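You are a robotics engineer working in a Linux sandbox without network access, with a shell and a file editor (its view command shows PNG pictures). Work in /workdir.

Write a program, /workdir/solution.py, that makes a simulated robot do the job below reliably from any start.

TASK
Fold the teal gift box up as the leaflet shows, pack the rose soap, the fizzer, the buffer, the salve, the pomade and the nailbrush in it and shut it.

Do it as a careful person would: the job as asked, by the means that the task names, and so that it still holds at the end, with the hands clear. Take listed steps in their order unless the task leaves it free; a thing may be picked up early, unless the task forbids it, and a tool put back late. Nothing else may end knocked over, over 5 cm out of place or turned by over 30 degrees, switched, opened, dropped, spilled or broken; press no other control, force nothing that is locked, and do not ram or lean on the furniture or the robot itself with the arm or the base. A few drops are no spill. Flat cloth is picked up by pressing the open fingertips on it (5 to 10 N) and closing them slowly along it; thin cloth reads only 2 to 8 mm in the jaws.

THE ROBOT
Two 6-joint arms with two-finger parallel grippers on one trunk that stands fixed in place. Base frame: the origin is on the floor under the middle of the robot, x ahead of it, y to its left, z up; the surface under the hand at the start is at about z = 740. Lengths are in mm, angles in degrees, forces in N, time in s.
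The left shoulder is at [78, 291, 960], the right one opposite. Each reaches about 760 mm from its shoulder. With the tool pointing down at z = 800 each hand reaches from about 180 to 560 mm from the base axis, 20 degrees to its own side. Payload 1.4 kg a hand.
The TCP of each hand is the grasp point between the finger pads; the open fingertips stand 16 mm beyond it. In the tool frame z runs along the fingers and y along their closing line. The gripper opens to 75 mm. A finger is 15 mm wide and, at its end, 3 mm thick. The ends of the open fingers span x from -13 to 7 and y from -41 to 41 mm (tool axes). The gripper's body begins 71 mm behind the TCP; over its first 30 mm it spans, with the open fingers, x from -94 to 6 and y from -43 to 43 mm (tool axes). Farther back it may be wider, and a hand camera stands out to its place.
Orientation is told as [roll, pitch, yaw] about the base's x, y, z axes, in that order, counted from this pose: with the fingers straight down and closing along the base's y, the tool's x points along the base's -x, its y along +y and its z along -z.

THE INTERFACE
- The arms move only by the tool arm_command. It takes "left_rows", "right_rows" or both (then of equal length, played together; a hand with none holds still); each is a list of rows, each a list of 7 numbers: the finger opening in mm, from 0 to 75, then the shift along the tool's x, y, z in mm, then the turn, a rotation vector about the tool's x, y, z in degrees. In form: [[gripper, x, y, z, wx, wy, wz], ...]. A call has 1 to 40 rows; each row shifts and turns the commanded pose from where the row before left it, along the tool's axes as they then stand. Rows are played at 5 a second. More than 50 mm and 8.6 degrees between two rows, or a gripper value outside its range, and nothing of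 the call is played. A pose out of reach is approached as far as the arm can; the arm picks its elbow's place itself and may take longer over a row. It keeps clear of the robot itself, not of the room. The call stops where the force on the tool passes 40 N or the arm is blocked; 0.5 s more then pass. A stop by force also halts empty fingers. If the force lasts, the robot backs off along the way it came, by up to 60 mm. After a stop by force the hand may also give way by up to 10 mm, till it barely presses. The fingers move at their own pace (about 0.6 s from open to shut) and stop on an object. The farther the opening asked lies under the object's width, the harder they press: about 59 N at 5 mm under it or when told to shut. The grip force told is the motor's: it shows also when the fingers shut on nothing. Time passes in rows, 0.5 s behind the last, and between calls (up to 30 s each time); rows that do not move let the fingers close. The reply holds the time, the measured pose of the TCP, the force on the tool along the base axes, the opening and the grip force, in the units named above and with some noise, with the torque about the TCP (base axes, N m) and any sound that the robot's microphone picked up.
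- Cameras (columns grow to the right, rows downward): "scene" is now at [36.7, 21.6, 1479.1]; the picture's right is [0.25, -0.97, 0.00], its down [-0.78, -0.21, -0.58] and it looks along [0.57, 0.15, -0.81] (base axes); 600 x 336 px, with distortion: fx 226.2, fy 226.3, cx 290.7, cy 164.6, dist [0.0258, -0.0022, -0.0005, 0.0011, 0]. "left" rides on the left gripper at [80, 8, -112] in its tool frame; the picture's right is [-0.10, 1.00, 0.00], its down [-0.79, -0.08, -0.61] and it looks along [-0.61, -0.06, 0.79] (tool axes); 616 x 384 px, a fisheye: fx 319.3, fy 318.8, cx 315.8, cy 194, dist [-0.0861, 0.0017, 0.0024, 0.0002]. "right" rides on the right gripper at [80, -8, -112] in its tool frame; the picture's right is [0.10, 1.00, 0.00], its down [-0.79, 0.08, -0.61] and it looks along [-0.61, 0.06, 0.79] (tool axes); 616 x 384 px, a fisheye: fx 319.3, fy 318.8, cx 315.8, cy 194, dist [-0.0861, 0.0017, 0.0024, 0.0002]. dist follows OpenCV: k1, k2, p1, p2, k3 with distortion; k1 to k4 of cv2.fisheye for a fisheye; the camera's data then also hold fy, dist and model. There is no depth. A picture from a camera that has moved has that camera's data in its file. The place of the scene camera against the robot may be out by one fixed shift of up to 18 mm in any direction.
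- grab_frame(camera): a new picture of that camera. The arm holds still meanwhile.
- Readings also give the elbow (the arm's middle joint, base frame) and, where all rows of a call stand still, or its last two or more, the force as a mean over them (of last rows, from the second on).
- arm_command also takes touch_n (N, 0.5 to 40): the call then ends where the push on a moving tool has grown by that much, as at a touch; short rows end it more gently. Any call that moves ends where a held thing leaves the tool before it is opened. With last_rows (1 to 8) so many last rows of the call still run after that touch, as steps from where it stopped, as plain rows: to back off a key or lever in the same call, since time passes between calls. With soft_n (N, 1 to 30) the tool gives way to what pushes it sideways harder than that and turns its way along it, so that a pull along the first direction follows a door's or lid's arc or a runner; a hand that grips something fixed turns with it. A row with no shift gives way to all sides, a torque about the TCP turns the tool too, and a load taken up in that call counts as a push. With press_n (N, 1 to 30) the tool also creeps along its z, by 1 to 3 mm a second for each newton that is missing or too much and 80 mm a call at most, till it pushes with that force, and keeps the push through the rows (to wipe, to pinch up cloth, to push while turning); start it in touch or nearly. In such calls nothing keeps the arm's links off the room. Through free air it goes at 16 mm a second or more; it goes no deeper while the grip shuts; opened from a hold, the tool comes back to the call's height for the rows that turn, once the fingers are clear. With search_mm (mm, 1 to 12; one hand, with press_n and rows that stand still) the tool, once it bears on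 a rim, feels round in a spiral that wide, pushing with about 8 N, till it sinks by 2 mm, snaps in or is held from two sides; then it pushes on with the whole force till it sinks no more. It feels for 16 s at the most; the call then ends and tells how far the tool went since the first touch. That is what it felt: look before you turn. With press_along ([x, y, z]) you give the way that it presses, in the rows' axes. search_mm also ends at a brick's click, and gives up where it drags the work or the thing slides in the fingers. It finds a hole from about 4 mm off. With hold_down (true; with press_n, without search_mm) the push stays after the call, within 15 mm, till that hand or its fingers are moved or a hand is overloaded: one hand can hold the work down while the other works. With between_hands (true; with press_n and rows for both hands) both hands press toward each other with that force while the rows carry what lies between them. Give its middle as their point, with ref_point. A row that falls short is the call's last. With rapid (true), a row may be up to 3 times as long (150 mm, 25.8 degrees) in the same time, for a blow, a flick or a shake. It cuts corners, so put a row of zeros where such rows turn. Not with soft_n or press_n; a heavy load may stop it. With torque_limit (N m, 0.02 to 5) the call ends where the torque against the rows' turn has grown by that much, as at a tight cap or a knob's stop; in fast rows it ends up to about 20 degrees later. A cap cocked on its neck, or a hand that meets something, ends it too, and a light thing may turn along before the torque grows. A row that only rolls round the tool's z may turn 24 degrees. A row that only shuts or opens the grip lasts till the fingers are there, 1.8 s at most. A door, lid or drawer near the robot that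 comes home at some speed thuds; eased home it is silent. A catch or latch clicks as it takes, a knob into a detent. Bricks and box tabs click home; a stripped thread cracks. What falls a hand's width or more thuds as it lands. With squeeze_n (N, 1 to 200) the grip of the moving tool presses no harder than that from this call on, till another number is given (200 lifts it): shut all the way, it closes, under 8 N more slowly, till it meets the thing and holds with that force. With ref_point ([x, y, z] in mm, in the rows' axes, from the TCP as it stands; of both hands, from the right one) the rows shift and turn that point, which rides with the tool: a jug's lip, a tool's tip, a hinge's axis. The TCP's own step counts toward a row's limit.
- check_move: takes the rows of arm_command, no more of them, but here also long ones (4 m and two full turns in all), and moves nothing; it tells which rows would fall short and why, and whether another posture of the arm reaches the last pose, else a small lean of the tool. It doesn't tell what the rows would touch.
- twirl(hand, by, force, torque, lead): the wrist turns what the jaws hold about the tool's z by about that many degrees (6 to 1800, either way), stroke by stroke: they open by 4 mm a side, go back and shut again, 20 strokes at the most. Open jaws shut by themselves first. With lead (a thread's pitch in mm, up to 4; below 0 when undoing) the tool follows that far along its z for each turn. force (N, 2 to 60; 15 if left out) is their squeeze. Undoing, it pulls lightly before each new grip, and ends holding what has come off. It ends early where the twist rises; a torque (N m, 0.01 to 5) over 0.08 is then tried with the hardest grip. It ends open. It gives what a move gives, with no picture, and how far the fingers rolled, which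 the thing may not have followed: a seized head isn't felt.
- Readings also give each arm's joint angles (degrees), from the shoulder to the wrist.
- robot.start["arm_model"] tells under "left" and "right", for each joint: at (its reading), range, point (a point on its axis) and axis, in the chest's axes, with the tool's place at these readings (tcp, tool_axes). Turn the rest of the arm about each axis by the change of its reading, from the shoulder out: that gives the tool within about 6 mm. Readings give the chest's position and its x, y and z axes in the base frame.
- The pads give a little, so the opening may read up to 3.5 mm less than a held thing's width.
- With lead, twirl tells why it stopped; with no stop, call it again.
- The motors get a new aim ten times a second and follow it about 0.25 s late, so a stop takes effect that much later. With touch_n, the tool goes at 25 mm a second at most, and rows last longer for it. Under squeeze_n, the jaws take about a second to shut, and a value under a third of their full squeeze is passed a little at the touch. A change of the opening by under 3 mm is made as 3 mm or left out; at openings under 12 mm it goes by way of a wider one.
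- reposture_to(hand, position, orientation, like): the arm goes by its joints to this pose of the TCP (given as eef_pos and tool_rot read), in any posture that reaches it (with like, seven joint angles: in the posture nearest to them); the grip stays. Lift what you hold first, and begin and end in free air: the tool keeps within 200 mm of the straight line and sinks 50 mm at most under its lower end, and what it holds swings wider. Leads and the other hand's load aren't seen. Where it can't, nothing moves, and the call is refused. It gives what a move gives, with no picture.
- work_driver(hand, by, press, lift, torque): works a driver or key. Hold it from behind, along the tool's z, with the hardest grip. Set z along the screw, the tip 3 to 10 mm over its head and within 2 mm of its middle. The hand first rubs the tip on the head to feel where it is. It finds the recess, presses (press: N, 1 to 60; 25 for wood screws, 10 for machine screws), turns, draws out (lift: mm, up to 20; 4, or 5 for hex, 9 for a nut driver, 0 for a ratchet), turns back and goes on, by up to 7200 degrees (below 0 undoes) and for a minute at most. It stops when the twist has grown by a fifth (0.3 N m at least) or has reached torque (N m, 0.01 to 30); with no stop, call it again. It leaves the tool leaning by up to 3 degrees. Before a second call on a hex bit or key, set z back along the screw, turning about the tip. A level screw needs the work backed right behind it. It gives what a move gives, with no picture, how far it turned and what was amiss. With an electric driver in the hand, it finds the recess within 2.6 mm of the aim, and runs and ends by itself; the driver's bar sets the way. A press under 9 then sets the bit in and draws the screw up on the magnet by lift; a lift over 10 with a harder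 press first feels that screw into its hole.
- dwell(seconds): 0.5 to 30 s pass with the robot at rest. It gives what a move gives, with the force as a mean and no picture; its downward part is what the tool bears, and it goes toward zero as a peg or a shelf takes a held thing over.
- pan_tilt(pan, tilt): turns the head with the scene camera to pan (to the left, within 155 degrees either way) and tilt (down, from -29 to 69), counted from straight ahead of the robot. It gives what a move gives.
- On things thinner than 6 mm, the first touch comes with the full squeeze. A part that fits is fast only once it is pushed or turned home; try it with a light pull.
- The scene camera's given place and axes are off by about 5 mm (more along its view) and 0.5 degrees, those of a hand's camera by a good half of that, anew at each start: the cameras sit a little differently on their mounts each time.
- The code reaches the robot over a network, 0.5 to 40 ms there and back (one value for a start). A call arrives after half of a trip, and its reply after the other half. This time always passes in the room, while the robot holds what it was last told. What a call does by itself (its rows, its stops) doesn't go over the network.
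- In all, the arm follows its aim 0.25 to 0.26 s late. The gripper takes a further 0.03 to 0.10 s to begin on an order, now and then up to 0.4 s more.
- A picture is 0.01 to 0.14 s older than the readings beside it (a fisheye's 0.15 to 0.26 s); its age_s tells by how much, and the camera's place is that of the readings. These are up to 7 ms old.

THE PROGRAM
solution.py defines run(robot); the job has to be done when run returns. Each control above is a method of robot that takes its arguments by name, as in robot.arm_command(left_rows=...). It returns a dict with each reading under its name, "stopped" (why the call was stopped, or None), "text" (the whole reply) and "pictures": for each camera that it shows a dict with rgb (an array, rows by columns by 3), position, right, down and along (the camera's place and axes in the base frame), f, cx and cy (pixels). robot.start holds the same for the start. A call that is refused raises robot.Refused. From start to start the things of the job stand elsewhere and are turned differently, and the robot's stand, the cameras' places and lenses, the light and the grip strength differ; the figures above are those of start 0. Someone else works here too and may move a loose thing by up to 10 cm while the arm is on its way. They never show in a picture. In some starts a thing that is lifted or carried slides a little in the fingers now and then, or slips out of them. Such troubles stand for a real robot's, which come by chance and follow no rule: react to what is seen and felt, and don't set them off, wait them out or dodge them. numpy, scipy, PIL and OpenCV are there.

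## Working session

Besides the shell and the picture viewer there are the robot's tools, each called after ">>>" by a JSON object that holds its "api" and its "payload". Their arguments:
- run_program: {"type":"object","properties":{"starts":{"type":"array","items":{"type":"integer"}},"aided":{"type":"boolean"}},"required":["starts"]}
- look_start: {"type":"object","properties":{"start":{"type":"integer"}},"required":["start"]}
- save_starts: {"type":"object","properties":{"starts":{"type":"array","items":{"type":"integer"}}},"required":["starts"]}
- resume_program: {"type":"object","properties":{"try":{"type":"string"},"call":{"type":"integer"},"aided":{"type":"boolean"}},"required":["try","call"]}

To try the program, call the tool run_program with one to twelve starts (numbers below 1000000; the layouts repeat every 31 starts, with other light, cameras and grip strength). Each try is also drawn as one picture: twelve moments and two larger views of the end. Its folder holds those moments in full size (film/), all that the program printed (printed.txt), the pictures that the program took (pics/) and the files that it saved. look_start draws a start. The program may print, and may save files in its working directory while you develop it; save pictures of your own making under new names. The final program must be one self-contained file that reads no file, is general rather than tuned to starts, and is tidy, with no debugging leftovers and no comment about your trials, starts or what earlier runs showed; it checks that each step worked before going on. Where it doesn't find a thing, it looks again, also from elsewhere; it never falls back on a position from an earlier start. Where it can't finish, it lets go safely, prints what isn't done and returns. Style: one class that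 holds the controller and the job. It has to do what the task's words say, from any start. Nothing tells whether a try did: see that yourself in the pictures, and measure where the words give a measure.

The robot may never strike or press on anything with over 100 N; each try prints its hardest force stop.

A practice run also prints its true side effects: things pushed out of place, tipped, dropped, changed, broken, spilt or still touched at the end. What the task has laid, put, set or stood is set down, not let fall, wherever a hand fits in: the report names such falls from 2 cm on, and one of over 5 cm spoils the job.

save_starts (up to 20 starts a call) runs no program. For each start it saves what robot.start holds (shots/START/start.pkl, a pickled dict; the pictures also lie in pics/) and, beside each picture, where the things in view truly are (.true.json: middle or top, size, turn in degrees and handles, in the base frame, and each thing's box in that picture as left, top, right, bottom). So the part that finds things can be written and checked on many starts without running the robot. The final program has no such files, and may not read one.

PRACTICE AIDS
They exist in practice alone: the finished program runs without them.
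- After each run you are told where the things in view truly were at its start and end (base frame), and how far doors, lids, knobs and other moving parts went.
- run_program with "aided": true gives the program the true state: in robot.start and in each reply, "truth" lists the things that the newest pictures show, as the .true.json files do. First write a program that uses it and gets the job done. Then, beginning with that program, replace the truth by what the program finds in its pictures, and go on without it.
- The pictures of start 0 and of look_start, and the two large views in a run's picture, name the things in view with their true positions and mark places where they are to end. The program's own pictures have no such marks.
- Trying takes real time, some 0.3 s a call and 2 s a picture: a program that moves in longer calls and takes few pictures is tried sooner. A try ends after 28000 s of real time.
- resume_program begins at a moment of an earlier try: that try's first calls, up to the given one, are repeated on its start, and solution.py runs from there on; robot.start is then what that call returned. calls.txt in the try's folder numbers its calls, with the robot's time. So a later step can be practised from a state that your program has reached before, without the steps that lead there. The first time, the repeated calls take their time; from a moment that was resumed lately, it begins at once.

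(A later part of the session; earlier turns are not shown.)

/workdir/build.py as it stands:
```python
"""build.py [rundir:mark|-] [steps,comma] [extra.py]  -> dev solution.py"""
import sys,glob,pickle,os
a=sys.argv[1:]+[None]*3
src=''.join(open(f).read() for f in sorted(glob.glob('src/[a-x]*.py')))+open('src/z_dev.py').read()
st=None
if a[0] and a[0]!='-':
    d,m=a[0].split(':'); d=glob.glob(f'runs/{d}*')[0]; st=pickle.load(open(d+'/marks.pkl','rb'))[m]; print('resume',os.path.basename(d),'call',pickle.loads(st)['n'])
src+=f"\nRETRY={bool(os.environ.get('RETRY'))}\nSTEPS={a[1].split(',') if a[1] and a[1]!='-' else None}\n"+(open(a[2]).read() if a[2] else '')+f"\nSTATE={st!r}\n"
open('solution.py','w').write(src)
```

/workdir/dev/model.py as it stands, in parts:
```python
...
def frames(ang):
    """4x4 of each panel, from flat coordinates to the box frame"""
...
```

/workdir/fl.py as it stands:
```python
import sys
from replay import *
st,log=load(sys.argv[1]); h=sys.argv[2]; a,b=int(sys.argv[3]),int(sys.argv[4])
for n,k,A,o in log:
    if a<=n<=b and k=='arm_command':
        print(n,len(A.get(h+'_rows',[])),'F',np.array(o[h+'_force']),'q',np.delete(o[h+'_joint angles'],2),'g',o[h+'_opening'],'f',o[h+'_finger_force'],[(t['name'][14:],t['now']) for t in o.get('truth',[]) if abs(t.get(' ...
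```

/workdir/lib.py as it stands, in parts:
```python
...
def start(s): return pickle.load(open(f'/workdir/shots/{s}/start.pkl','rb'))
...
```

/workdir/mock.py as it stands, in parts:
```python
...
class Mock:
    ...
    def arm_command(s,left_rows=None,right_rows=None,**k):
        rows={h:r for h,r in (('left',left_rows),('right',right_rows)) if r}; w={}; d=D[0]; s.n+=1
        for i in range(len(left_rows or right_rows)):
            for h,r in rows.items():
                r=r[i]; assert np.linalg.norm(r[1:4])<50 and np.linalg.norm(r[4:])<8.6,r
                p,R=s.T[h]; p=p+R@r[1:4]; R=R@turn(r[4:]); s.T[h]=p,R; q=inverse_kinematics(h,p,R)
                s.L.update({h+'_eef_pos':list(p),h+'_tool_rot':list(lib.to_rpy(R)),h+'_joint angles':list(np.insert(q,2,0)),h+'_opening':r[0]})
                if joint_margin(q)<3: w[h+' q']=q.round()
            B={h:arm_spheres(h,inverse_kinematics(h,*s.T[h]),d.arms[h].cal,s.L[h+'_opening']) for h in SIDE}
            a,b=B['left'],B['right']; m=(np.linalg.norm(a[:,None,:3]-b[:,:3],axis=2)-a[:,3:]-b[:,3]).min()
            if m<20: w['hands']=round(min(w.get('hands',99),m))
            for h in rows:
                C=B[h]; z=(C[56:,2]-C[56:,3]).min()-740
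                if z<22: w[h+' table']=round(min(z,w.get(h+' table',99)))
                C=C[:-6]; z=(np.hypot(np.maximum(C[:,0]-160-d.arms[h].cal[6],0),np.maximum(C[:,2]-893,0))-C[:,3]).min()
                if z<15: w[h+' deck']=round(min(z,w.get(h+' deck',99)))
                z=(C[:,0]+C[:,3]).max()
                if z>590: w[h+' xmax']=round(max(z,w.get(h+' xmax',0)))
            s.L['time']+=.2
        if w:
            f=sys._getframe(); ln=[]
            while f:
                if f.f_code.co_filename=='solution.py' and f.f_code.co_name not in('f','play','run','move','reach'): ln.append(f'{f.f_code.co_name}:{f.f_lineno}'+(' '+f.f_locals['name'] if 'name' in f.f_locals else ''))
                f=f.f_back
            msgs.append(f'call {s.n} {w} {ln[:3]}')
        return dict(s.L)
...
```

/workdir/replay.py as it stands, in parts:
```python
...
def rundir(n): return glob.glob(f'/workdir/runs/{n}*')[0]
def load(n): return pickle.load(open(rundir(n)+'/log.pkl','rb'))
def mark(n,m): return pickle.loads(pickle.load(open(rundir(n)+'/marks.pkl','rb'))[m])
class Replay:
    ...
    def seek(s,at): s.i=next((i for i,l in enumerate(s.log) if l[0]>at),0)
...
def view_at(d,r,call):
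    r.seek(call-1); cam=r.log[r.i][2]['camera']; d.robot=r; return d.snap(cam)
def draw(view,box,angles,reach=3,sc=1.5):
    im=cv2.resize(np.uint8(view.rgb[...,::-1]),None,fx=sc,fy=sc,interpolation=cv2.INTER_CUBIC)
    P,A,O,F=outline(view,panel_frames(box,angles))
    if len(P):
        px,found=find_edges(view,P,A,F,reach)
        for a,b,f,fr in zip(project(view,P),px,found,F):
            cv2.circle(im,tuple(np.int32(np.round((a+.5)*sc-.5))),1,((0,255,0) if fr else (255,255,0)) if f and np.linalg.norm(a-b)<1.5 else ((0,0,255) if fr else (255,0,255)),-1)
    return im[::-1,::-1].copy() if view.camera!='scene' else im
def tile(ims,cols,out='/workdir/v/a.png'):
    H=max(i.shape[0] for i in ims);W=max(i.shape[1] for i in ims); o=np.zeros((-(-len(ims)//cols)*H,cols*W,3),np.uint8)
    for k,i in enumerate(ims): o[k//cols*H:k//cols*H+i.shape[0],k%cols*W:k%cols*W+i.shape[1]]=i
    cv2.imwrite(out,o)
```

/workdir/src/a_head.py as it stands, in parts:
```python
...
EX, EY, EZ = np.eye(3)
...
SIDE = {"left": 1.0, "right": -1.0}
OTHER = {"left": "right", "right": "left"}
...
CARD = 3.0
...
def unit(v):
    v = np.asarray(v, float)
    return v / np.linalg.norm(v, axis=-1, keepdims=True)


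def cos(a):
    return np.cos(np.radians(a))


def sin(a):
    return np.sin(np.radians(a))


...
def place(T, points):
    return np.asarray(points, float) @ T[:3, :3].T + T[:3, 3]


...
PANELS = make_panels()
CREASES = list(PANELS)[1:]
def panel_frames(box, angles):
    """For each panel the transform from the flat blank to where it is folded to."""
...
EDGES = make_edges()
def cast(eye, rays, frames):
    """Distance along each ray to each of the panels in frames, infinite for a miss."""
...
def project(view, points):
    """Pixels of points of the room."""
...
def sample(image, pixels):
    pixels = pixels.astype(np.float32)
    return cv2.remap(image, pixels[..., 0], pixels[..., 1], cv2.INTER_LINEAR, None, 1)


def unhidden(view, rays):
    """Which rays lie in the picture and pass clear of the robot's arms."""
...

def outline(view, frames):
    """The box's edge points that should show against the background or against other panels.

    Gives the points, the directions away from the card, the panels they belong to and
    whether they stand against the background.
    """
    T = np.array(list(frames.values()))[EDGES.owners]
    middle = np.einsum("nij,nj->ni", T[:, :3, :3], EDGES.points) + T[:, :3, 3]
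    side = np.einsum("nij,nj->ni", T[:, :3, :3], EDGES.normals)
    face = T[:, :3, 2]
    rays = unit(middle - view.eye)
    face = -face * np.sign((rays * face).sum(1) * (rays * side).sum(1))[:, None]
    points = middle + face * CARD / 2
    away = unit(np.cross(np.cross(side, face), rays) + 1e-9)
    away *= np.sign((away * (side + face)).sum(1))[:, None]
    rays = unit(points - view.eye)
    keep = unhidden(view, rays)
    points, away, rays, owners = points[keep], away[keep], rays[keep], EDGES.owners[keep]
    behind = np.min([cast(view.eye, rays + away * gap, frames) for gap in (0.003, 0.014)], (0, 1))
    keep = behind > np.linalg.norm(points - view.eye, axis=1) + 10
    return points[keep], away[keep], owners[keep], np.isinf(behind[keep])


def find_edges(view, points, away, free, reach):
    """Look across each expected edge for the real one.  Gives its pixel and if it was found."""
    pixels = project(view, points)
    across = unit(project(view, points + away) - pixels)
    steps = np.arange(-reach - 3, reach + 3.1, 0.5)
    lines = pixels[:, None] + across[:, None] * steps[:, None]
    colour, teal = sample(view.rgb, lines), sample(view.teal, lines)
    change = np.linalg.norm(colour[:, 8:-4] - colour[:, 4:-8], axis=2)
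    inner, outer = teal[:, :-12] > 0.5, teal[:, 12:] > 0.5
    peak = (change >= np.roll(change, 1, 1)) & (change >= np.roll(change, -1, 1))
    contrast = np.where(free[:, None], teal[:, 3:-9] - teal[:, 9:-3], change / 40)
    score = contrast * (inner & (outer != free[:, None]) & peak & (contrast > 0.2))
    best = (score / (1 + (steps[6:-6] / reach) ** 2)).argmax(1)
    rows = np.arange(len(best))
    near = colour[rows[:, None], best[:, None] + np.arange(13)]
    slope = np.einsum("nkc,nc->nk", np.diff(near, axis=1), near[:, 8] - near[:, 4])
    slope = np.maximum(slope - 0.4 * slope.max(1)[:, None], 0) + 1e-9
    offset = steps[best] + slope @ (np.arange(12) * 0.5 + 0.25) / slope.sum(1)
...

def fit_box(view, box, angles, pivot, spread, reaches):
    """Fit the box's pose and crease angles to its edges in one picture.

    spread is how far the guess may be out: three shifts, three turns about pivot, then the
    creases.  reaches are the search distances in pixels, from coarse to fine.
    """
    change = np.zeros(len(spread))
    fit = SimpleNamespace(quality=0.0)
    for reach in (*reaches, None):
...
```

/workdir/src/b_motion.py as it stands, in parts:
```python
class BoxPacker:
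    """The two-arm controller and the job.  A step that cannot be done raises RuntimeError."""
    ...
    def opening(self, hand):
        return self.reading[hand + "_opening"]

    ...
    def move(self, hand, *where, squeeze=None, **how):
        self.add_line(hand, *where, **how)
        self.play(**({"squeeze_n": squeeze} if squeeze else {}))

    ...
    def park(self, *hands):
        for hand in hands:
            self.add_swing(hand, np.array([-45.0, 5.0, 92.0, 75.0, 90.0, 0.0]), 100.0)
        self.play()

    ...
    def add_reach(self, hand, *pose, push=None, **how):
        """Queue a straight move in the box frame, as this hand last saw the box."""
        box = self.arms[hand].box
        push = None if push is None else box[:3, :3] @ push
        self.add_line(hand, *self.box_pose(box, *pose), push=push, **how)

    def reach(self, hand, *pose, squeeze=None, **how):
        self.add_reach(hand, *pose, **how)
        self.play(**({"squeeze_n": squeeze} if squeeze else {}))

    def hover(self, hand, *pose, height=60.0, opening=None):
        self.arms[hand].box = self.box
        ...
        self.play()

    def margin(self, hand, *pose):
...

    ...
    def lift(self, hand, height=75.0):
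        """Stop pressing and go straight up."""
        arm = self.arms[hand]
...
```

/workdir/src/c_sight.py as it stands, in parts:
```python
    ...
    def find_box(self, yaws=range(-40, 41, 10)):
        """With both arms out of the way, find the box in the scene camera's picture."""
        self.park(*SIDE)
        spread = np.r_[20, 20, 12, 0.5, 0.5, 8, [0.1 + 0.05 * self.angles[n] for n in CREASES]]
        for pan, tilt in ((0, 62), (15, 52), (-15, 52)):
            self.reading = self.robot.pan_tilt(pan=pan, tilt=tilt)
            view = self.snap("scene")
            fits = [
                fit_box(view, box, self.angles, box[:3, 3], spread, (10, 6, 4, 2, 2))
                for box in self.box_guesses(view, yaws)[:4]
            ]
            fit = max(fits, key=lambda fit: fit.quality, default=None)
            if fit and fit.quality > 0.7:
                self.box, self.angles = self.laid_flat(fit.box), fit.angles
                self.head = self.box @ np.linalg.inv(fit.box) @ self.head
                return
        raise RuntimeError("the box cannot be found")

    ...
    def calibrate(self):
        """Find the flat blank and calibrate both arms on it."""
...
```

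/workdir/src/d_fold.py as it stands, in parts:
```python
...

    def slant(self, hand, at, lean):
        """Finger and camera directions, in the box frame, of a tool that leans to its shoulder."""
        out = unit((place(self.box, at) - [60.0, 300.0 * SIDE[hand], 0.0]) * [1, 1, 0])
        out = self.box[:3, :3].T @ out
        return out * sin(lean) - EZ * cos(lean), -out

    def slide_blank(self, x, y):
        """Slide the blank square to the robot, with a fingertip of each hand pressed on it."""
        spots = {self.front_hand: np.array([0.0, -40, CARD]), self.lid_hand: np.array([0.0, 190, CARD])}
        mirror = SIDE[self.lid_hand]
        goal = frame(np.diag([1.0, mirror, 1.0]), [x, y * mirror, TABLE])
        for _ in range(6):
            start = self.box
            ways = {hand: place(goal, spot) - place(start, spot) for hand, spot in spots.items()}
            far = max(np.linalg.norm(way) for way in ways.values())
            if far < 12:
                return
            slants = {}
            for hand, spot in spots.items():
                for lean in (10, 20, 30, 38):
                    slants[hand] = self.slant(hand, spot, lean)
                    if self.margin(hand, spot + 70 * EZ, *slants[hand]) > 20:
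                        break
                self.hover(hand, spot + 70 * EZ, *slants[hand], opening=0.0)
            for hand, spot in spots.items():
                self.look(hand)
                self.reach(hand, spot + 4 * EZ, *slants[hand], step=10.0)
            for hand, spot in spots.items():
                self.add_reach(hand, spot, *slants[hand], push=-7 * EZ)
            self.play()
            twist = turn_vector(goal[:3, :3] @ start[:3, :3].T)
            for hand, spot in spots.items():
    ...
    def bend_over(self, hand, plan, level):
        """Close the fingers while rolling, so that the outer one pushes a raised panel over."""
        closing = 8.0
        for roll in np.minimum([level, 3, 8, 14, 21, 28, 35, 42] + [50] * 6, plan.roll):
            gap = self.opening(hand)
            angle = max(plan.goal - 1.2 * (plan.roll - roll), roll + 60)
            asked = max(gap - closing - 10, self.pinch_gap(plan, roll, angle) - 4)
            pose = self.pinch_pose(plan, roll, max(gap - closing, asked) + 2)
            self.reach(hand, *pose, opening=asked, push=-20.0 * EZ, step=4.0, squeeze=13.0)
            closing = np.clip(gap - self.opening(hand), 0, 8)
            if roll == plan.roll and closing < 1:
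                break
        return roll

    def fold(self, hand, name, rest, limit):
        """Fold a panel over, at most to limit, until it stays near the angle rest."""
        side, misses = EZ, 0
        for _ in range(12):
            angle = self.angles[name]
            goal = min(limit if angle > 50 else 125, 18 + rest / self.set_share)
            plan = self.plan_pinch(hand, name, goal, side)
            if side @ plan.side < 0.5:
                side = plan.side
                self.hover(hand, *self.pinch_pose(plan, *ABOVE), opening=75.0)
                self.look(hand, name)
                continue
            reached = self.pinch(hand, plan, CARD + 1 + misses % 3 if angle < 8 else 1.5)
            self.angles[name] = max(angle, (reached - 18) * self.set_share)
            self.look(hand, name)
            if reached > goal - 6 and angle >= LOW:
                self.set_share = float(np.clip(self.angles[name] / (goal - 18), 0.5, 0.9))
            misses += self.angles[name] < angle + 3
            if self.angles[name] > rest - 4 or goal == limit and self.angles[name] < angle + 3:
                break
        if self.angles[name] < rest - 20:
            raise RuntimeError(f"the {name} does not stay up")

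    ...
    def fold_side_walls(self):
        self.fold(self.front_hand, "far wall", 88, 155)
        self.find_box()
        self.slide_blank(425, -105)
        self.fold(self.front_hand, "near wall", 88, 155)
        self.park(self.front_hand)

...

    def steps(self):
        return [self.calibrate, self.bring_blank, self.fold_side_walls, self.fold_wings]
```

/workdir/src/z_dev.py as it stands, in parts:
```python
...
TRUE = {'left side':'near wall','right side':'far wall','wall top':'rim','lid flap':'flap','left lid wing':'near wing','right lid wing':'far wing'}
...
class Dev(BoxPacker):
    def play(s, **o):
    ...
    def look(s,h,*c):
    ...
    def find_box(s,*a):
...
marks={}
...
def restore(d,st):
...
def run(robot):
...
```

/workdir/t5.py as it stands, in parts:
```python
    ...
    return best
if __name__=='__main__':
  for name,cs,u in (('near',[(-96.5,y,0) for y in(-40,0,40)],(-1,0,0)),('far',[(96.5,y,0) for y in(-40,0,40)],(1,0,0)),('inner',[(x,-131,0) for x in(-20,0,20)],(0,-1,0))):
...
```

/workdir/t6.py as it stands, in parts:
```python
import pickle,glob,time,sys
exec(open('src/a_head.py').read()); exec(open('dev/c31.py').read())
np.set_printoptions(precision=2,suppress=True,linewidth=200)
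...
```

>>> {"api": "resume_program", "payload": {"try": "022_start31", "call": 121, "aided": true}}

```text
start 31: the program ran to its end; ended at 588 s after 199 calls; force stops 0; side effects: none; picture: runs/036_start31/film.png
truly, at the start (base frame, mm): teal gift box middle [359.0, 27.0, 741.0], turned -3.0 degrees; rose soap middle [613.0, -288.0, 750.0], turned -164.0 degrees; teal gift box inside top [359.0, 28.0, 743.0], turned -3.0 degrees; fizzer middle [375.0, -283.0, 750.0], turned 110.0 degrees; buffer middle [538.0, 491.0, 750.0], turned -153.0 degrees; salve middle [450.0, -396.0, 749.0], turned -7.0 degrees; pomade middle [365.0, 473.0, 749.0], turned -169.0 degrees; nailbrush middle [549.0, 362.0, 750.0], turned -120.0 degrees; teal gift box lid flap middle [375.0, 330.0, 741.0], turned to 0.0 degrees (shut 90.0, open 0.0); teal gift box left lid wing middle [260.0, 243.0, 741.0], turned to 0.0 degrees (shut 90.0, open 0.0); teal gift box lid middle [370.0, 234.0, 741.0], turned to 0.0 degrees (shut 90.0, open 0.0); teal gift box inner wall middle [351.0, -135.0, 741.0], turned to -0.0 degrees (shut 90.0, open 0.0); teal gift box wall top middle [352.0, -107.0, 741.0], turned to -0.0 degrees (shut 90.0, open 0.0); teal gift box left back ear middle [244.0, 139.0, 741.0], turned to 0.0 degrees (shut 90.0, open 0.0); teal gift box right lid wing middle [481.0, 231.0, 741.0], turned to 0.0 degrees (shut 90.0, open 0.0); teal gift box front wall middle [354.0, -79.0, 741.0], turned to -0.0 degrees (shut 90.0, open 0.0)
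truly, at the end (base frame, mm): teal gift box middle [412.0, -122.0, 742.0], turned 0.0 degrees; rose soap middle [613.0, -288.0, 750.0], turned -164.0 degrees; teal gift box inside top [412.0, -120.0, 743.0], turned 0.0 degrees; fizzer middle [378.0, -337.0, 750.0], turned 90.0 degrees; buffer middle [538.0, 491.0, 750.0], turned -153.0 degrees; pomade middle [365.0, 473.0, 749.0], turned -169.0 degrees; nailbrush middle [549.0, 362.0, 750.0], turned -120.0 degrees; teal gift box left side middle [314.0, -122.0, 766.0], turned to 87.8 degrees (shut 90.0, open 0.0); teal gift box left back ear middle [302.0, -19.0, 766.0], turned to -25.7 degrees (shut 90.0, open 0.0); teal gift box left front ear middle [302.0, -226.0, 766.0], turned to -25.7 degrees (shut 90.0, open 0.0); teal gift box back wall middle [411.0, -15.0, 742.0], turned to 0.0 degrees (shut 90.0, open 0.0); teal gift box front wall middle [412.0, -228.0, 742.0], turned to 0.1 degrees (shut 90.0, open 0.0); teal gift box wall top middle [412.0, -256.0, 742.0], turned to -0.0 degrees (shut 90.0, open 0.0); teal gift box right side middle [512.0, -121.0, 766.0], turned to 81.3 degrees (shut 90.0, open 0.0); teal gift box inner wall middle [412.0, -283.0, 742.0], turned to -0.0 degrees (shut 90.0, open 0.0); teal gift box left lid wing middle [300.0, 89.0, 742.0], turned to 0.1 degrees (shut 90.0, open 0.0)
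truly, parts that move: teal gift box lid flap turns from 90 (shut) to 0 (open) degrees: 0 at the start, 0 to 0.1 on the way, 0.1 at the end; teal gift box left lid wing turns from 90 (shut) to 0 (open) degrees: 0 at the start, 0 to 0.1 on the way, 0.1 at the end; teal gift box lid turns from 90 (shut) to 0 (open) degrees: 0 at the start, 0 to 0 on the way, 0 at the end; teal gift box inner wall turns from 90 (shut) to 0 (open) degrees: -0 at the start, -0 to -0 on the way, -0 at the end; teal gift box wall top turns from 90 (shut) to 0 (open) degrees: -0 at the start, -0 to -0 on the way, -0 at the end; teal gift box left back ear turns from 90 (shut) to 0 (open) degrees: 0 at the start, -39 to 0.3 on the way, -25.7 at the end; teal gift box right lid wing turns from 90 (shut) to 0 (open) degrees: 0 at the start, 0 to 0.2 on the way, 0.2 at the end; teal gift box front wall turns from 90 (shut) to 0 (open) degrees: -0 at the start, -0 to 0.7 on the way, 0.1 at the end
 50][58 g41 f18 63] look 146 r q0.94 far wall~27(28) box=401,-98,y-2,t0 far wall=28
[30 g40 f12 62][45 g38 f12 78][58 g37 f14 92] look 158 r q0.95 far wall~47(46) box=403,-97,y-2,t0 far wall=46
[21 g44 f0 90][28 g41 f0 98][35 g37 f0 107][42 g32 f0 118][46 g30 f0 122][46 g30 f0 ] look 176 r q0.81 far wall~70(67) box=400,-97,y-2,t0 far wall=67
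[21 g37 f2 120][28 g34 f0 126][35 g29 f0 135][42 g22 f3 139 -9 -9]  !! 189 stopped in row 3 (right hand): the held thing left the tool; the commanded pose is now the measured one
[46 g18 f2 128 -0 -0][46 g19 f7 139 -8 -8] look 193 r q0.82 far wall~83(80) box=387,-95,y-3,t0 far wall=80 far back ear=0 far front ear=0
[21 g41 f6 136 -3 -3][28 g32 f3 -6 -6][35 g27 f3 138 -8 -8]  !! 206 stopped in row 4 (right hand): the held thing left the tool; the commanded pose is now the measured one
[42 g20 f1 124 0 -0][46 g16 f5 138 -7 -7][46 g16 f4 -10 -10] look 211 r q0.84 far wall~85(82) box=370,-93,y-5,t0 far wall=82 far front ear=-0 far back ear=-0
 found 215 [370.4 -99.1 740. ] yaw-4.6 
 look 219 r q0.75 
 look 222 l q0.81 
 found 232 [ 417.9 -105.9  740. ] yaw-5.7 box=418,-99,y-5,t0
 look 235 r q0.75 near wall~-1(0) 
[30 g45 f15 33][45 g45 f14 48][46 g45 f14 ] look 250 r q0.81 near wall~18(19) box=403,-103,y-6,t0 near wall=19
[30 g44 f14 51][45 g42 f13 68][50 g42 f12 73] look 265 r q0.81 near wall~34(35) box=387,-110,y-5,t0 near wall=35
[21 g36 f0 96][28 g33 f0 105][35 g29 f0 114][42 g27 f0 121][46 g25 f0 126][46 g25 f0 ] look 283 r q0.78 near wall~71(70) box=376,-112,y-3,t0 near wall=70
[21 g36 f1 126][28 g31 f3 135 -2 -2][35 g26 f3 138 -7 -7]  !! 296 stopped in row 4 (right hand): the held thing left the tool; the commanded pose is now the measured one
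[42 g19 f1 116 0 0][42 g18 f0 135][42 g18 f0 ] look 301 r q0.71 near wall~82(80) box=397,-115,y-1,t0 near wall=80
[21 g42 f11 139 -7 -7][28 g37 f8 141 -14 -14][35 g29 f7 145 -23 -23][38 g22 f8 148 -31 -31][38 g20 f8 150 -39 -39]  !! 316 stopped in row 1 (right hand): the held thing left the tool; the commanded pose is now the measured one
[38 g17 f1 128 -26 -26][38 g18 f6 150 -39 -39] look 320 r q0.58 near wall~116(88) box=412,-122,y0,t0 near wall=88 near back ear=-26 near front ear=-26
FAILED 320 RuntimeError('the box is not where it was') [('fold_side_walls', 960), ('fold', 943), ('look', 1011), ('look', 715)]
last {'box': array([ 412., -122.,    0.,    0.]), 'far wall': 82, 'far front ear': 0, 'far back ear': 0, 'near wall': 88, 'near back ear': -26, 'near front ear': -26}
```

```bash
cd /workdir && cat > vl.py <<'E'
"""vl.py run call[,call..] [scale]: redo looks offline and draw them"""
from replay import *
run_=sys.argv[1]; ims=[]
M=pickle.load(open(rundir(run_)+'/marks.pkl','rb'))
for c in sys.argv[2].split(','):
    c,*ch=c.split(':'); c=int(c); ch=[x.replace('_',' ') for x in ch]
    r=Replay(run_); d=BoxPacker(r); st=pickle.loads(M[str(c-2)]); st.pop('n'); restore(d,st)
    v=view_at(d,r,c); r.seek(c-1)
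    try: d.look(v.camera,*ch)
    except RuntimeError as e: print(e)
    print(c,'q%.2f'%d.fit.quality,{k:round(a) for k,a in d.fit.angles.items() if abs(a)>2})
    ims.append(draw(v,d.fit.box,d.fit.angles,sc=float(sys.argv[3]) if len(sys.argv)>3 else 1.2))
tile(ims,min(2,len(ims)))
E
python3 vl.py 036 250:near_wall,301:near_wall
```

```text
250 q0.81 {'near wall': 18, 'far wall': 82}
301 q0.71 {'near wall': 82, 'far wall': 82}
```

View /workdir/v/a.png

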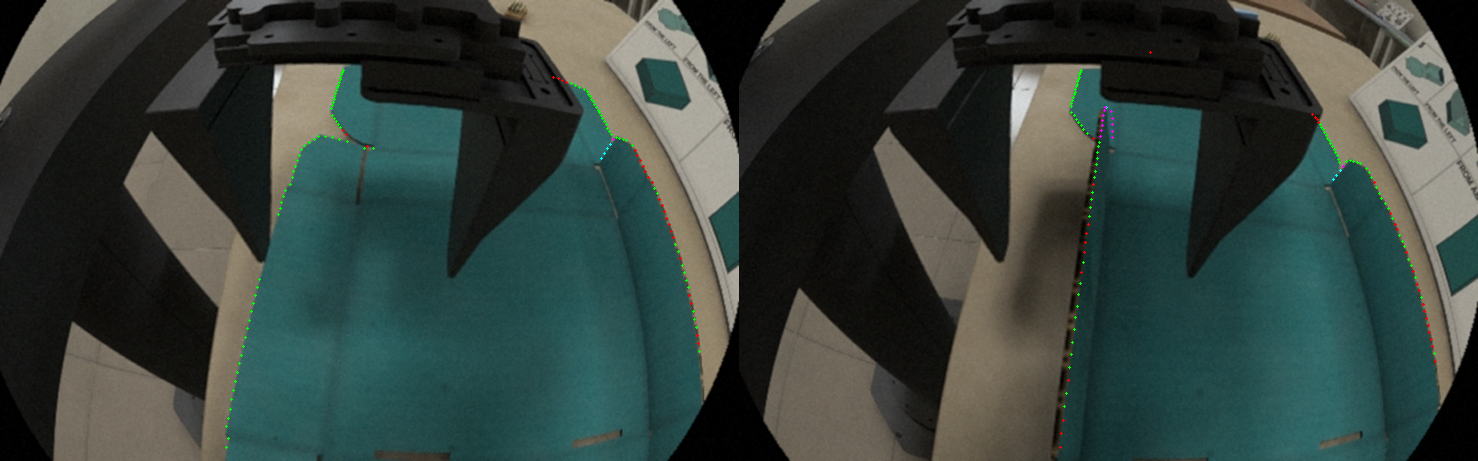

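```bash
cd /workdir && cp src/a_head.py dev/a_head_old.py && cat > ev.py <<'E'
"""ev.py run...: redo all looks offline, compare with truth"""
from replay import *
def truth_at(log,c):
    T={}
    for n,k,a,o in log:
        if n>c: break
        for t in o.get('truth',[]):
            m=t['name'][14:]; m=TRUE.get(m,m).replace('left','near').replace('right','far')
            if 'now' in t: T[m]=t['now']
    return T
if __name__=='__main__':
  for run_ in sys.argv[1:]:
    M=pickle.load(open(rundir(run_)+'/marks.pkl','rb')); r=Replay(run_); out=[]; last={}
    for k in M:
        if not k.isdigit(): continue
        c=int(k)+2; d=BoxPacker(r); st=pickle.loads(M[k]); st.pop('n'); restore(d,st); T=truth_at(r.log,c)
        ch=[n for n in T if abs(T[n]-last.get(n,0))>3 or abs(T[n]-d.angles[n])>10]; last=T
        r.seek(c-1); cam=r.log[r.i][2]['camera']
        try: d.look(cam,*ch)
        except RuntimeError as e: pass
        out.append('%d q%.2f z%.1f'%(c,d.fit.quality,d.fit.box[2,3]-740)+''.join(' %.0f(%.0f)'%(d.fit.angles[n],T[n]) for n in ch))
    print(run_,' | '.join(out))
E
cat > evc.py <<'E'
from replay import *
for n in sys.argv[1:]:
    r=Replay(n); d=BoxPacker(r); d.play=lambda **k:[a.rows.clear() for a in d.arms.values()]
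    ca=d.calibrate_arm
    def f(h):
        ok=ca(h); print(n,h,ok,(len(d.misfit)-21)//6,'%.2f'%np.mean(d.misfit**2),d.arms[h].cal[[6,7,8,15,16,17,18,19,20]],end=' '); return ok
    d.calibrate_arm=f
    try: d.calibrate(); print(d.box[:2,3])
    except Exception as e: print(repr(e))
E
grep -l "== calibrate" runs/*/printed.txt; python3 ev.py 034 036; python3 evc.py 022
python3 - <<'E'
s=open('src/a_head.py').read()
i=s.index('def outline(view'); j=s.index('def fit_box')
new='''def outline(view, frames):
    """The points where the panels' teal faces should be seen to end.

    Gives the points, the directions away from the card, the panels they belong to and
    whether something other than teal lies beyond: the background or the dark cut edge.
    """
    T = np.array(list(frames.values()))[EDGES.owners]
    middle = np.einsum("nij,nj->ni", T[:, :3, :3], EDGES.points) + T[:, :3, 3]
    side = np.einsum("nij,nj->ni", T[:, :3, :3], EDGES.normals)
    rays = unit(middle - view.eye)
    face = -T[:, :3, 2] * np.sign((rays * T[:, :3, 2]).sum(1))[:, None]
    points = middle + face * CARD / 2
    away = unit(np.cross(np.cross(side, face), rays) + 1e-9)
    away *= np.sign((away * side).sum(1))[:, None]
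    rays, distances = unit(points - view.eye), np.linalg.norm(points - view.eye, axis=1)
    cut = np.maximum(-CARD * (away * face).sum(1), 0) / distances
    keep = unhidden(view, rays) & ((rays * face).sum(1) < -0.08)
    beside = [(rays + away * (cut + gap)[:, None])[keep] for gap in (0.003, 0.014)]
    behind = np.zeros(len(keep))
    behind[keep] = np.min([cast(view.eye, passing, frames) for passing in beside], (0, 1))
    keep = behind > distances + 10
    free = np.isinf(behind) | (cut * view.focal[0] > 4.5)
    return points[keep], away[keep], EDGES.owners[keep], free[keep]


def find_edges(view, points, away, free, reach):
    """Look across each expected edge for the real one.  Gives its pixel and if it was found."""
    pixels = project(view, points)
    across = unit(project(view, points + away) - pixels)
    steps = np.arange(-reach - 3, reach + 3.1, 0.5)
    lines = pixels[:, None] + across[:, None] * steps[:, None]
    tint, teal = sample(view.rgb, lines) @ [-1.0, 0.5, 0.5], sample(view.teal, lines) > 0.5
    drop = tint[:, 4:-8] - tint[:, 8:-4]
    drop = np.where(free[:, None], drop, abs(drop))
    peak = (drop >= np.roll(drop, 1, 1)) & (drop >= np.roll(drop, -1, 1))
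    contrast = np.minimum(drop / (abs(tint[:, :-12]) + 10), 0.6)
    ends = teal[:, :-12] & ~(teal[:, 12:] & free[:, None])
    score = contrast * (ends & peak & (contrast > 0.2))
    best = (score / (1 + (steps[6:-6] / reach) ** 2)).argmax(1)
    rows = np.arange(len(best))
    near = tint[rows[:, None], best[:, None] + np.arange(13)]
    slope = np.diff(near, axis=1) * (near[:, 8] - near[:, 4])[:, None]
    slope = np.maximum(slope - 0.4 * slope.max(1)[:, None], 0) + 1e-9
    offset = steps[best] + slope @ (np.arange(12) * 0.5 + 0.25) / slope.sum(1)
    return pixels + across * offset[:, None], score[rows, best] > 0


'''
open('src/a_head.py','w').write(s[:i]+new+s[j:])
E
echo NEW; python3 ev.py 034 036; python3 evc.py 022
```

```text
runs/020_start31/printed.txt
runs/021_start31/printed.txt
034 124 q0.98 z1.0 | 129 q0.93 z-0.6 | 147 q0.91 z-0.6 -0(0) | 151 q0.92 z0.0 | 171 q0.81 z0.9 23(0)
036 124 q0.94 z-1.0 | 134 q0.94 z-0.6 6(6) | 146 q0.94 z-0.6 27(28) | 158 q0.95 z-1.3 47(46) | 176 q0.81 z-0.8 70(67) | 193 q0.82 z-0.7 83(80) | 211 q0.82 z-0.6 | 219 q0.75 z0.0 | 222 q0.81 z-0.3 | 235 q0.74 z-0.4 | 250 q0.81 z0.0 18(19) | 265 q0.81 z0.1 34(35) | 283 q0.78 z-0.5 71(70) | 301 q0.71 z0.6 82(80) | 320 q0.57 z0.2 108(88) 0(-26) 2(-26)
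KeyError('scene')
NEW
034 124 q1.00 z1.0 | 129 q0.94 z-0.8 | 147 q0.90 z-0.9 -0(0) | 151 q0.95 z-0.2 | 171 q0.85 z0.7 19(0)
036 124 q0.95 z-1.1 | 134 q0.95 z-0.8 6(6) | 146 q0.95 z-0.5 26(28) | 158 q0.95 z-1.1 45(46) | 176 q0.95 z-1.1 67(67) | 193 q0.95 z-1.1 79(80) | 211 q0.89 z-0.6 | 219 q0.90 z-0.1 | 222 q0.89 z-0.3 | 235 q0.93 z-0.4 | 250 q0.97 z-0.1 20(19) | 265 q0.97 z0.2 35(35) | 283 q0.97 z-0.2 68(70) | 301 q0.94 z0.5 80(80) | 320 q0.78 z0.3 95(88) 0(-26) 1(-26)
KeyError('scene')
```

```bash
cd /workdir && python3 evc.py 021; grep -a "cal \|found" runs/021*/printed.txt | cut -c1-200
```

```text
021 left True 12 1.10 [-8.  -7.8  2.6 -0.1 -0.2 -0.2  2.3  1.2  3.5] 021 right True 12 3.78 [-14.1  -8.4   2.7  -0.1   0.    0.1  -0.8  -2.4  -4.9] [360.2  19.9]
 found 4 [360.9  19.8 740. ] yaw-3.0 box=359,27,y-3,t0
 cal left True 12 1.34 [ 0.4  0.1  0.3 -3.4  1.3 -0.1 -8.4 -8.1  2.3 -0.  -1.2  0.   0.2  0.4  0.7 -0.1 -0.2 -0.2  2.1  1.3  3.4]
 found 46 [360.8  19.7 740. ] yaw-3.0 
 cal right True 12 3.90 [ -0.1   0.2   0.3  -3.5  -0.9   2.5 -12.2  -9.5   2.2  -0.1  -1.4   0.1   0.1   0.4   0.7  -0.2   0.    0.1  -0.8  -2.5  -5.1]
 found 87 [360.7  19.7 740. ] yaw-3.0 
 found 104 [ 392.  -114.5  740. ] yaw1.0 
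 found 121 [ 399.1 -137.6  740. ] yaw1.6 
 found 138 [ 399.5 -140.9  740. ] yaw1.6 
 found 155 [ 399.6 -140.5  740. ] yaw1.6 
 found 172 [ 399.4 -140.3  740. ] yaw1.6 
 found 189 [ 399.5 -140.6  740. ] yaw1.6 
```

```bash
cd /workdir && sed -i 's/wall", 88, 155)/wall", 88, 138)/' src/d_fold.py && python3 - <<'E'
s=open('src/d_fold.py').read()
s=s.replace("or goal == limit and self.angles[name] < angle + 3:","or goal == limit < reached + 8:")
open('src/d_fold.py','w').write(s)
E
cat > e1.py <<'E'
def exp(s):
    s.look('right','near wall'); s.find_box(); s.slide_blank(400,-105)
E
python3 build.py 036:299 exp,fold_wings e1.py
```

```text
resume 036_start31 call 299
```

>>> {"api": "resume_program", "payload": {"try": "036_start31", "call": 299, "aided": true}}

```text
start 31: the program ran to its end; ended at 953 s after 227 calls; force stops 0; side effects: none; picture: runs/037_start31/film.png
truly, at the start (base frame, mm): teal gift box middle [359.0, 27.0, 741.0], turned -3.0 degrees; rose soap middle [613.0, -288.0, 750.0], turned -164.0 degrees; teal gift box inside top [359.0, 28.0, 743.0], turned -3.0 degrees; fizzer middle [375.0, -283.0, 750.0], turned 110.0 degrees; buffer middle [538.0, 491.0, 750.0], turned -153.0 degrees; salve middle [450.0, -396.0, 749.0], turned -7.0 degrees; pomade middle [365.0, 473.0, 749.0], turned -169.0 degrees; nailbrush middle [549.0, 362.0, 750.0], turned -120.0 degrees; teal gift box lid flap middle [375.0, 330.0, 741.0], turned to 0.0 degrees (shut 90.0, open 0.0); teal gift box left lid wing middle [260.0, 243.0, 741.0], turned to 0.0 degrees (shut 90.0, open 0.0); teal gift box lid middle [370.0, 234.0, 741.0], turned to 0.0 degrees (shut 90.0, open 0.0); teal gift box inner wall middle [351.0, -135.0, 741.0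], turned to -0.0 degrees (shut 90.0, open 0.0); teal gift box wall top middle [352.0, -107.0, 741.0], turned to -0.0 degrees (shut 90.0, open 0.0); teal gift box left back ear middle [244.0, 139.0, 741.0], turned to 0.0 degrees (shut 90.0, open 0.0); teal gift box right lid wing middle [481.0, 231.0, 741.0], turned to 0.0 degrees (shut 90.0, open 0.0); teal gift box front wall middle [354.0, -79.0, 741.0], turned to -0.0 degrees (shut 90.0, open 0.0)
truly, at the end (base frame, mm): teal gift box middle [403.0, -140.0, 742.0], turned 2.0 degrees; rose soap middle [613.0, -288.0, 750.0], turned -164.0 degrees; teal gift box inside top [403.0, -138.0, 743.0], turned 2.0 degrees; fizzer middle [380.0, -346.0, 750.0], turned 96.0 degrees; buffer middle [538.0, 491.0, 750.0], turned -153.0 degrees; salve middle [450.0, -396.0, 749.0], turned -7.0 degrees; pomade middle [365.0, 473.0, 749.0], turned -169.0 degrees; nailbrush middle [549.0, 362.0, 750.0], turned -120.0 degrees; teal gift box left front ear middle [307.0, -251.0, 766.0], turned to -0.8 degrees (shut 90.0, open 0.0); teal gift box inner wall middle [410.0, -301.0, 742.0], turned to 0.0 degrees (shut 90.0, open 0.0); teal gift box wall top middle [409.0, -274.0, 741.0], turned to 0.0 degrees (shut 90.0, open 0.0); teal gift box front wall middle [408.0, -246.0, 741.0], turned to 0.0 degrees (shut 90.0, open 0.0); teal gift box right front ear middle [508.0, -243.0, 766.0], turned to -0.2 degrees (shut 90.0, open 0.0); teal gift box left side middle [302.0, -144.0, 766.0], turned to 79.4 degrees (shut 90.0, open 0.0); teal gift box lid flap middle [391.0, 140.0, 761.0], turned to 101.6 degrees (shut 90.0, open 0.0)
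truly, parts that move: teal gift box lid flap turns from 90 (shut) to 0 (open) degrees: 0 at the start, 0 to 172 on the way, 101.6 at the end; teal gift box left lid wing turns from 90 (shut) to 0 (open) degrees: 0 at the start, 0 to 164.1 on the way, 93 at the end; teal gift box lid turns from 90 (shut) to 0 (open) degrees: 0 at the start, 0 to 0.9 on the way, 0 at the end; teal gift box inner wall turns from 90 (shut) to 0 (open) degrees: -0 at the start, -0 to -0 on the way, 0 at the end; teal gift box wall top turns from 90 (shut) to 0 (open) degrees: -0 at the start, -0 to -0 on the way, 0 at the end; teal gift box left back ear turns from 90 (shut) to 0 (open) degrees: 0 at the start, -6.9 to 0.3 on the way, -0.7 at the end; teal gift box right lid wing turns from 90 (shut) to 0 (open) degrees: 0 at the start, 0 to 163.5 on the way, 92.6 at the end; teal gift box front wall turns from 90 (shut) to 0 (open) degrees: -0 at the start, -0 to 0.7 on the way, 0 at the end
 q0.88 
 found 322 [ 407.3 -105.3  740. ] yaw1.5 box=397,-99,y0,t0
== fold_wings from call 322 t=609
 look 325 l q0.98 far wing~-1(0) 
[30 g20 f0 0] look 335 l q0.99 far wing~2(3) far wing=3
[30 g37 f14 36][45 g37 f14 50][58 g37 f13 64] look 347 l q0.99 far wing~31(29) box=399,-99,y0,t0 far wing=29
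[30 g32 f11 64][45 g32 f12 79][58 g30 f12 95] look 361 l q0.99 far wing~48(47) box=401,-100,y-1,t0 far wing=47
[21 g46 f0 100][28 g43 f0 109][35 g38 f0 119][42 g35 f0 126][46 g33 f0 130][46 g33 f0 ] look 376 l q0.99 far wing~73(72) box=405,-101,y-2,t0 far wing=72
[21 g29 f2 138][28 g26 f0 141][35 g20 f0 150][42 g14 f0 158][46 g10 f0 164][46 g10 f0 ] look 391 l q0.99 far wing~95(93) far wing=93
 look 394 l q0.99 near wing~-1(0) 
[30 g36 f13 33][45 g36 f12 47][46 g36 f13 48] look 407 l q0.99 near wing~20(20) near wing=20
[30 g36 f14 55][45 g34 f12 72][50 g34 f11 79] look 419 l q1.00 near wing~39(39) box=404,-99,y-1,t0 near wing=39
[21 g40 f0 104][28 g36 f0 114][35 g32 f0 123][42 g29 f0 131][42 g29 f0 ] look 435 l q0.99 near wing~70(71) near wing=71
[21 g25 f1 142][28 g22 f0 146][35 g17 f0 154][42 g9 f0 164][42 g9 f0 ] look 449 l q0.99 near wing~93(93) near wing=93
 look 452 l q1.00 flap~-1(0) 
[30 g37 f17 33][45 g37 f13 48][58 g37 f12 60] look 464 l q1.00 flap~28(27) box=403,-95,y0,t0 flap=27
[30 g29 f11 72]  !! 472 stopped in row 7 (left hand): the held thing left the tool; the commanded pose is now the measured one
[45 g16 f5 108][58 g17 f2 121] look 476 l q0.99 flap~64(64) box=406,-98,y1,t0 flap=64
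[21 g21 f1 152]  !! 486 stopped in row 4 (left hand): the held thing left the tool; the commanded pose is now the measured one
[28 g14 f1 138]  !! 487 stopped in row 5 (left hand): the held thing left the tool; the commanded pose is now the measured one
[35 g10 f0 122][42 g3 f0 129][46 g3 f13 134] look 492 l q0.99 flap~85(85) box=407,-128,y1,t0 flap=85
[21 g19 f5 155]  !! 502 stopped in row 4 (left hand): the held thing left the tool; the commanded pose is now the measured one
[28 g14 f0 143]  !! 503 stopped in row 6 (left hand): the held thing left the tool; the commanded pose is now the measured one
[35 g5 f0 131][42 g9 f13 152][46 g8 f10 154] look 508 l q0.99 flap~85(90) box=406,-140,y2,t0 flap=90
[21 g20 f0 164][28 g13 f0 168][35 g9 f0 170][42 g4 f12 172][46 g4 f10 ] look 525 l q0.97 flap~101(102) box=403,-140,y2,t0 flap=102
== end 526
last {'box': array([ 403., -140.,    2.,    0.]), 'near wall': 80, 'far wall': 81, 'far wing': 93, 'near wing': 93, 'flap': 102}
```

```bash
cd /workdir && python3 - <<'E'
s=open('src/d_fold.py').read()
i=s.index('    def slant'); j=s.index('    def slide_blank')
s=s[:i]+'''    def slant(self, hand, *spots):
        """Finger and camera directions, in the box frame, for work at some spots.

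        The tool leans toward its shoulder, no more than it must.
        """
        out = place(self.box, np.mean(spots, 0)) - [60.0, 300.0 * SIDE[hand], 0.0]
        out = self.box[:3, :3].T @ unit(out * [1, 1, 0])
        for lean in range(8, 45, 4):
            slant = out * sin(lean) - EZ * cos(lean), -out
            if min(self.margin(hand, spot + z * EZ, *slant) for spot in spots for z in (0, 60)) > 18:
                break
        return slant

    def hold(self, hand, spot, force, slant=None):
        """Press the box to the table with a fingertip."""
        spot = np.array([*spot, CARD])
        slant = slant or self.slant(hand, spot)
        self.hover(hand, spot + 75 * EZ, *slant, opening=0.0)
        self.look(hand)
        self.add_reach(hand, spot + 5 * EZ, *slant, step=10.0)
        self.reach(hand, spot, *slant, push=-force * EZ)

    def withdraw(self, *hands):
        for hand in hands:
            self.lift(hand)
        self.park(*hands)

'''+s[j:]
s=s.replace('''                for lean in (10, 20, 30, 38):
                    slants[hand] = self.slant(hand, spot, lean)
                    if self.margin(hand, spot + 70 * EZ, *slants[hand]) > 20:
                        break
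''','''                slants[hand] = self.slant(hand, spot, spot + 1.2 * ways[hand] @ start[:3, :3])
''')
s=s.replace('''            closing = np.clip(gap - self.opening(hand), 0, 8)
''','''            if self.reading["stopped"]:
                self.move(hand, push=-20.0 * EZ)
            closing = np.clip(gap - self.opening(hand), 0, 8)
''')
i=s.index('    def steps(self)')
s=s[:i]+'''    def fold_ear(self, hand, name):
        """Sweep an ear round with the shut fingers until it stays just short of square."""
        panel = PANELS[name]

        def spot(angle):
            T = panel_frames(np.eye(4), {**self.angles, name: angle})[name]
            return place(T, panel.crease * [144 / 121, 1, 1] + 36 * panel.outward)

        along, side = self.slant(hand, *(spot(angle) - 35 * EZ for angle in (-45, 30, 135)))
        pose = along, side, -15 * along - 4 * side
        self.hover(hand, spot(45) + 50 * EZ, *pose, opening=0.0)
        self.look(hand, name)
        beyond = {1: 15.0, -1: 0.0}
        for _ in range(6):
            angle = self.angles[name]
            if 79 < angle < 94:
                return
            way = 1 if angle < 86 else -1
            arc = np.linspace(angle - 40 * way, 86 + way * beyond[way], 16)
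            self.add_reach(hand, spot(arc[0]) + 35 * EZ, *pose)
            self.reach(hand, spot(arc[0]), *pose, step=8.0)
            for now in arc:
                push = EAR * unit(spot(now + way) - spot(now)) * (way * (now - angle) > 0)
                self.add_reach(hand, spot(now), *pose, push=push)
            self.play()
            self.add_reach(hand, spot(86 - 40 * way), *pose, push=np.zeros(3), step=8.0)
            self.add_reach(hand, spot(86 - 40 * way) + 35 * EZ, *pose)
            self.reach(hand, spot(45) + 50 * EZ, *pose)
            self.angles[name] = 80.0
            self.look(hand, name)
            if way * (self.angles[name] - angle) > -2 and self.angles[name] > 30:
                beyond[way] = min(beyond[way] + way * (86 - self.angles[name]) / 0.75, 70)
        raise RuntimeError(f"the {name} does not stay in")

    def fold_ears(self):
        for end, hand, y in (("front", self.front_hand, 200), ("back", self.lid_hand, -110)):
            self.hold(OTHER[hand], (0, y), 14.0)
            for side in ("far", "near"):
                self.fold_ear(hand, f"{side} {end} ear")
            self.withdraw(*SIDE)

'''+s[i:]
open('src/d_fold.py','w').write(s)
s=open('src/c_sight.py').read()
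s=s.replace('''        spread = np.r_[20, 20, 12, 0.5, 0.5, 8, [0.1 + 0.05 * self.angles[n] for n in CREASES]]
''','''        loose = [0.1 + 0.05 * abs(self.angles[name]) for name in CREASES]
        doubt = 1.0 if np.allclose(self.head, np.eye(4)) else 0.01
        spread = np.r_[20, 20, doubt * np.array([12, 0.5, 0.5]), 8, loose]
''')
open('src/c_sight.py','w').write(s)
s=open('mock.py').read()
s=s.replace("""                z=(C[:,0]+C[:,3]).max()
                if z>590""","""                fr=panel_frames(d.box,d.angles); T=np.array(list(fr.values()))[EDGES.owners]; Pp=np.einsum('nij,nj->ni',T[:,:3,:3],EDGES.points)+T[:,:3,3]
                Cc=B[h][16:]; dd=np.linalg.norm(Cc[:,None,:3]-Pp,axis=2)-Cc[:,3:]; z=dd.min()
                if z<6 and z<w.get(h+' box',(99,))[0]: i_,j_=np.unravel_index(dd.argmin(),dd.shape); w[h+' box']=(round(z),int(i_+16),list(PANELS)[EDGES.owners[j_]])
                z=(C[:,0]+C[:,3]).max()
                if z>620""")
open('mock.py','w').write(s)
E
cat > e1.py <<'E'
EAR=1.5
def exp(s):
    s.head=pickle.loads(HEAD); s.find_box(); s.slide_blank(400,-105)
E
python3 - <<'E' >> e1.py
from replay import *
print('HEAD=',pickle.dumps(mark('021','bring_blank')['head']))
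E
python3 build.py 037:end exp,fold_ears e1.py; python3 mock.py
```

```text
resume 037_start31 call 526
FAILED 543 RuntimeError('the right hand cannot reach') [('fold_ears', 1032), ('fold_ear', 1004), ('hover', 588), ('add_swing', 551)]
call 15 {'right xmax': 625} ['fold_ear:1014 far front ear', 'fold_ears:1032']
call 16 {'right xmax': 625, 'right box': (4, 16, 'far front ear')} ['fold_ear:1018 far front ear', 'fold_ears:1032']
calls 17 time 1003 warnings 2
```

```bash
cd /workdir && cat lib.py | head -50; python3 - <<'E'
s=open('src/d_fold.py').read()
i=s.index('        for lean in range(8, 45, 4):'); j=s.index('    def hold(')
s=s[:i]+'''        slants = [(out * sin(lean) - EZ * cos(lean), -out) for lean in range(0, 45, 4)]
        spots = [spot + z * EZ for spot in spots for z in (0, 70)]
        return max(slants, key=lambda s: min(18, *(self.margin(hand, spot, *s) for spot in spots)))

'''+s[j:]
open('src/d_fold.py','w').write(s)
E
python3 build.py 037:end exp,fold_ears e1.py; python3 mock.py
```

```text
import pickle,json,numpy as np,glob
def start(s): return pickle.load(open(f'/workdir/shots/{s}/start.pkl','rb'))
def truth(s):
    T={}
    for f in glob.glob(f'/workdir/shots/{s}/pics/*.true.json'):
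        for t in json.load(open(f))['things']:
            t=dict(t); t.pop('box',None); T[t['name']]=t
    return T
exec(open('/workdir/dev/kin.py').read()); exec(open('/workdir/dev/cam.py').read())
def boxpose(T):
    b=T['teal gift box']; c=np.array(b['centre'][:2]); 
    M={'lid flap':(0,303.7),'lid':(0,207.1),'left lid wing':(-110.8,210.5),'right lid wing':(110.8,210.5),'inner wall':(0,-161.6),'front wall':(0,-106.2),'back wall':(0,106.2),'wall top':(0,-134),'left side':(-121.1,0),'right side':(121.1,0),'left back ear':(-120.9,105.8),'right back ear':(120.9,105.8),'left front ear':(-120.9,-107.4),'right front ear':(120.9,-107.4)}
    A=[(0,0)];Bq=[c]
    for k,v in M.items():
        if 'teal gift box '+k in T: A.append(v);Bq.append(T['teal gift box '+k]['centre'][:2])
    A=np.array(A,float)@[1,1j];Bq=np.array(Bq,float)@[1,1j]
    z=((Bq-Bq.mean())*np.conj(A-A.mean())).sum()+1e3*np.exp(1j*np.radians(b['yaw'])); z/=abs(z); o=Bq.mean()-z*A.mean()
    return np.array([o.real,o.imag,740]),np.degrees(np.angle(z))
exec(open('/workdir/dev/model.py').read())
exec(open('/workdir/dev/cal.py').read())
resume 037_start31 call 526
call 15 {'right xmax': 625} ['fold_ear:1012 far front ear', 'fold_ears:1030']
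call 16 {'right xmax': 625, 'right box': (4, 16, 'far front ear')} ['fold_ear:1016 far front ear', 'fold_ears:1030']
call 19 {'right box': (5, 23, 'near front ear')} ['fold_ear:1012 near front ear', 'fold_ears:1030']
call 20 {'right box': (3, 23, 'near front ear')} ['fold_ear:1016 near front ear', 'fold_ears:1030']
call 28 {'left box': (5, 17, 'far back ear')} ['fold_ear:1012 far back ear', 'fold_ears:1030']
call 29 {'left box': (1, 17, 'far back ear')} ['fold_ear:1016 far back ear', 'fold_ears:1030']
call 33 {'left box': (4, 22, 'near back ear')} ['fold_ear:1016 near back ear', 'fold_ears:1030']
calls 38 time 1063 warnings 7
```

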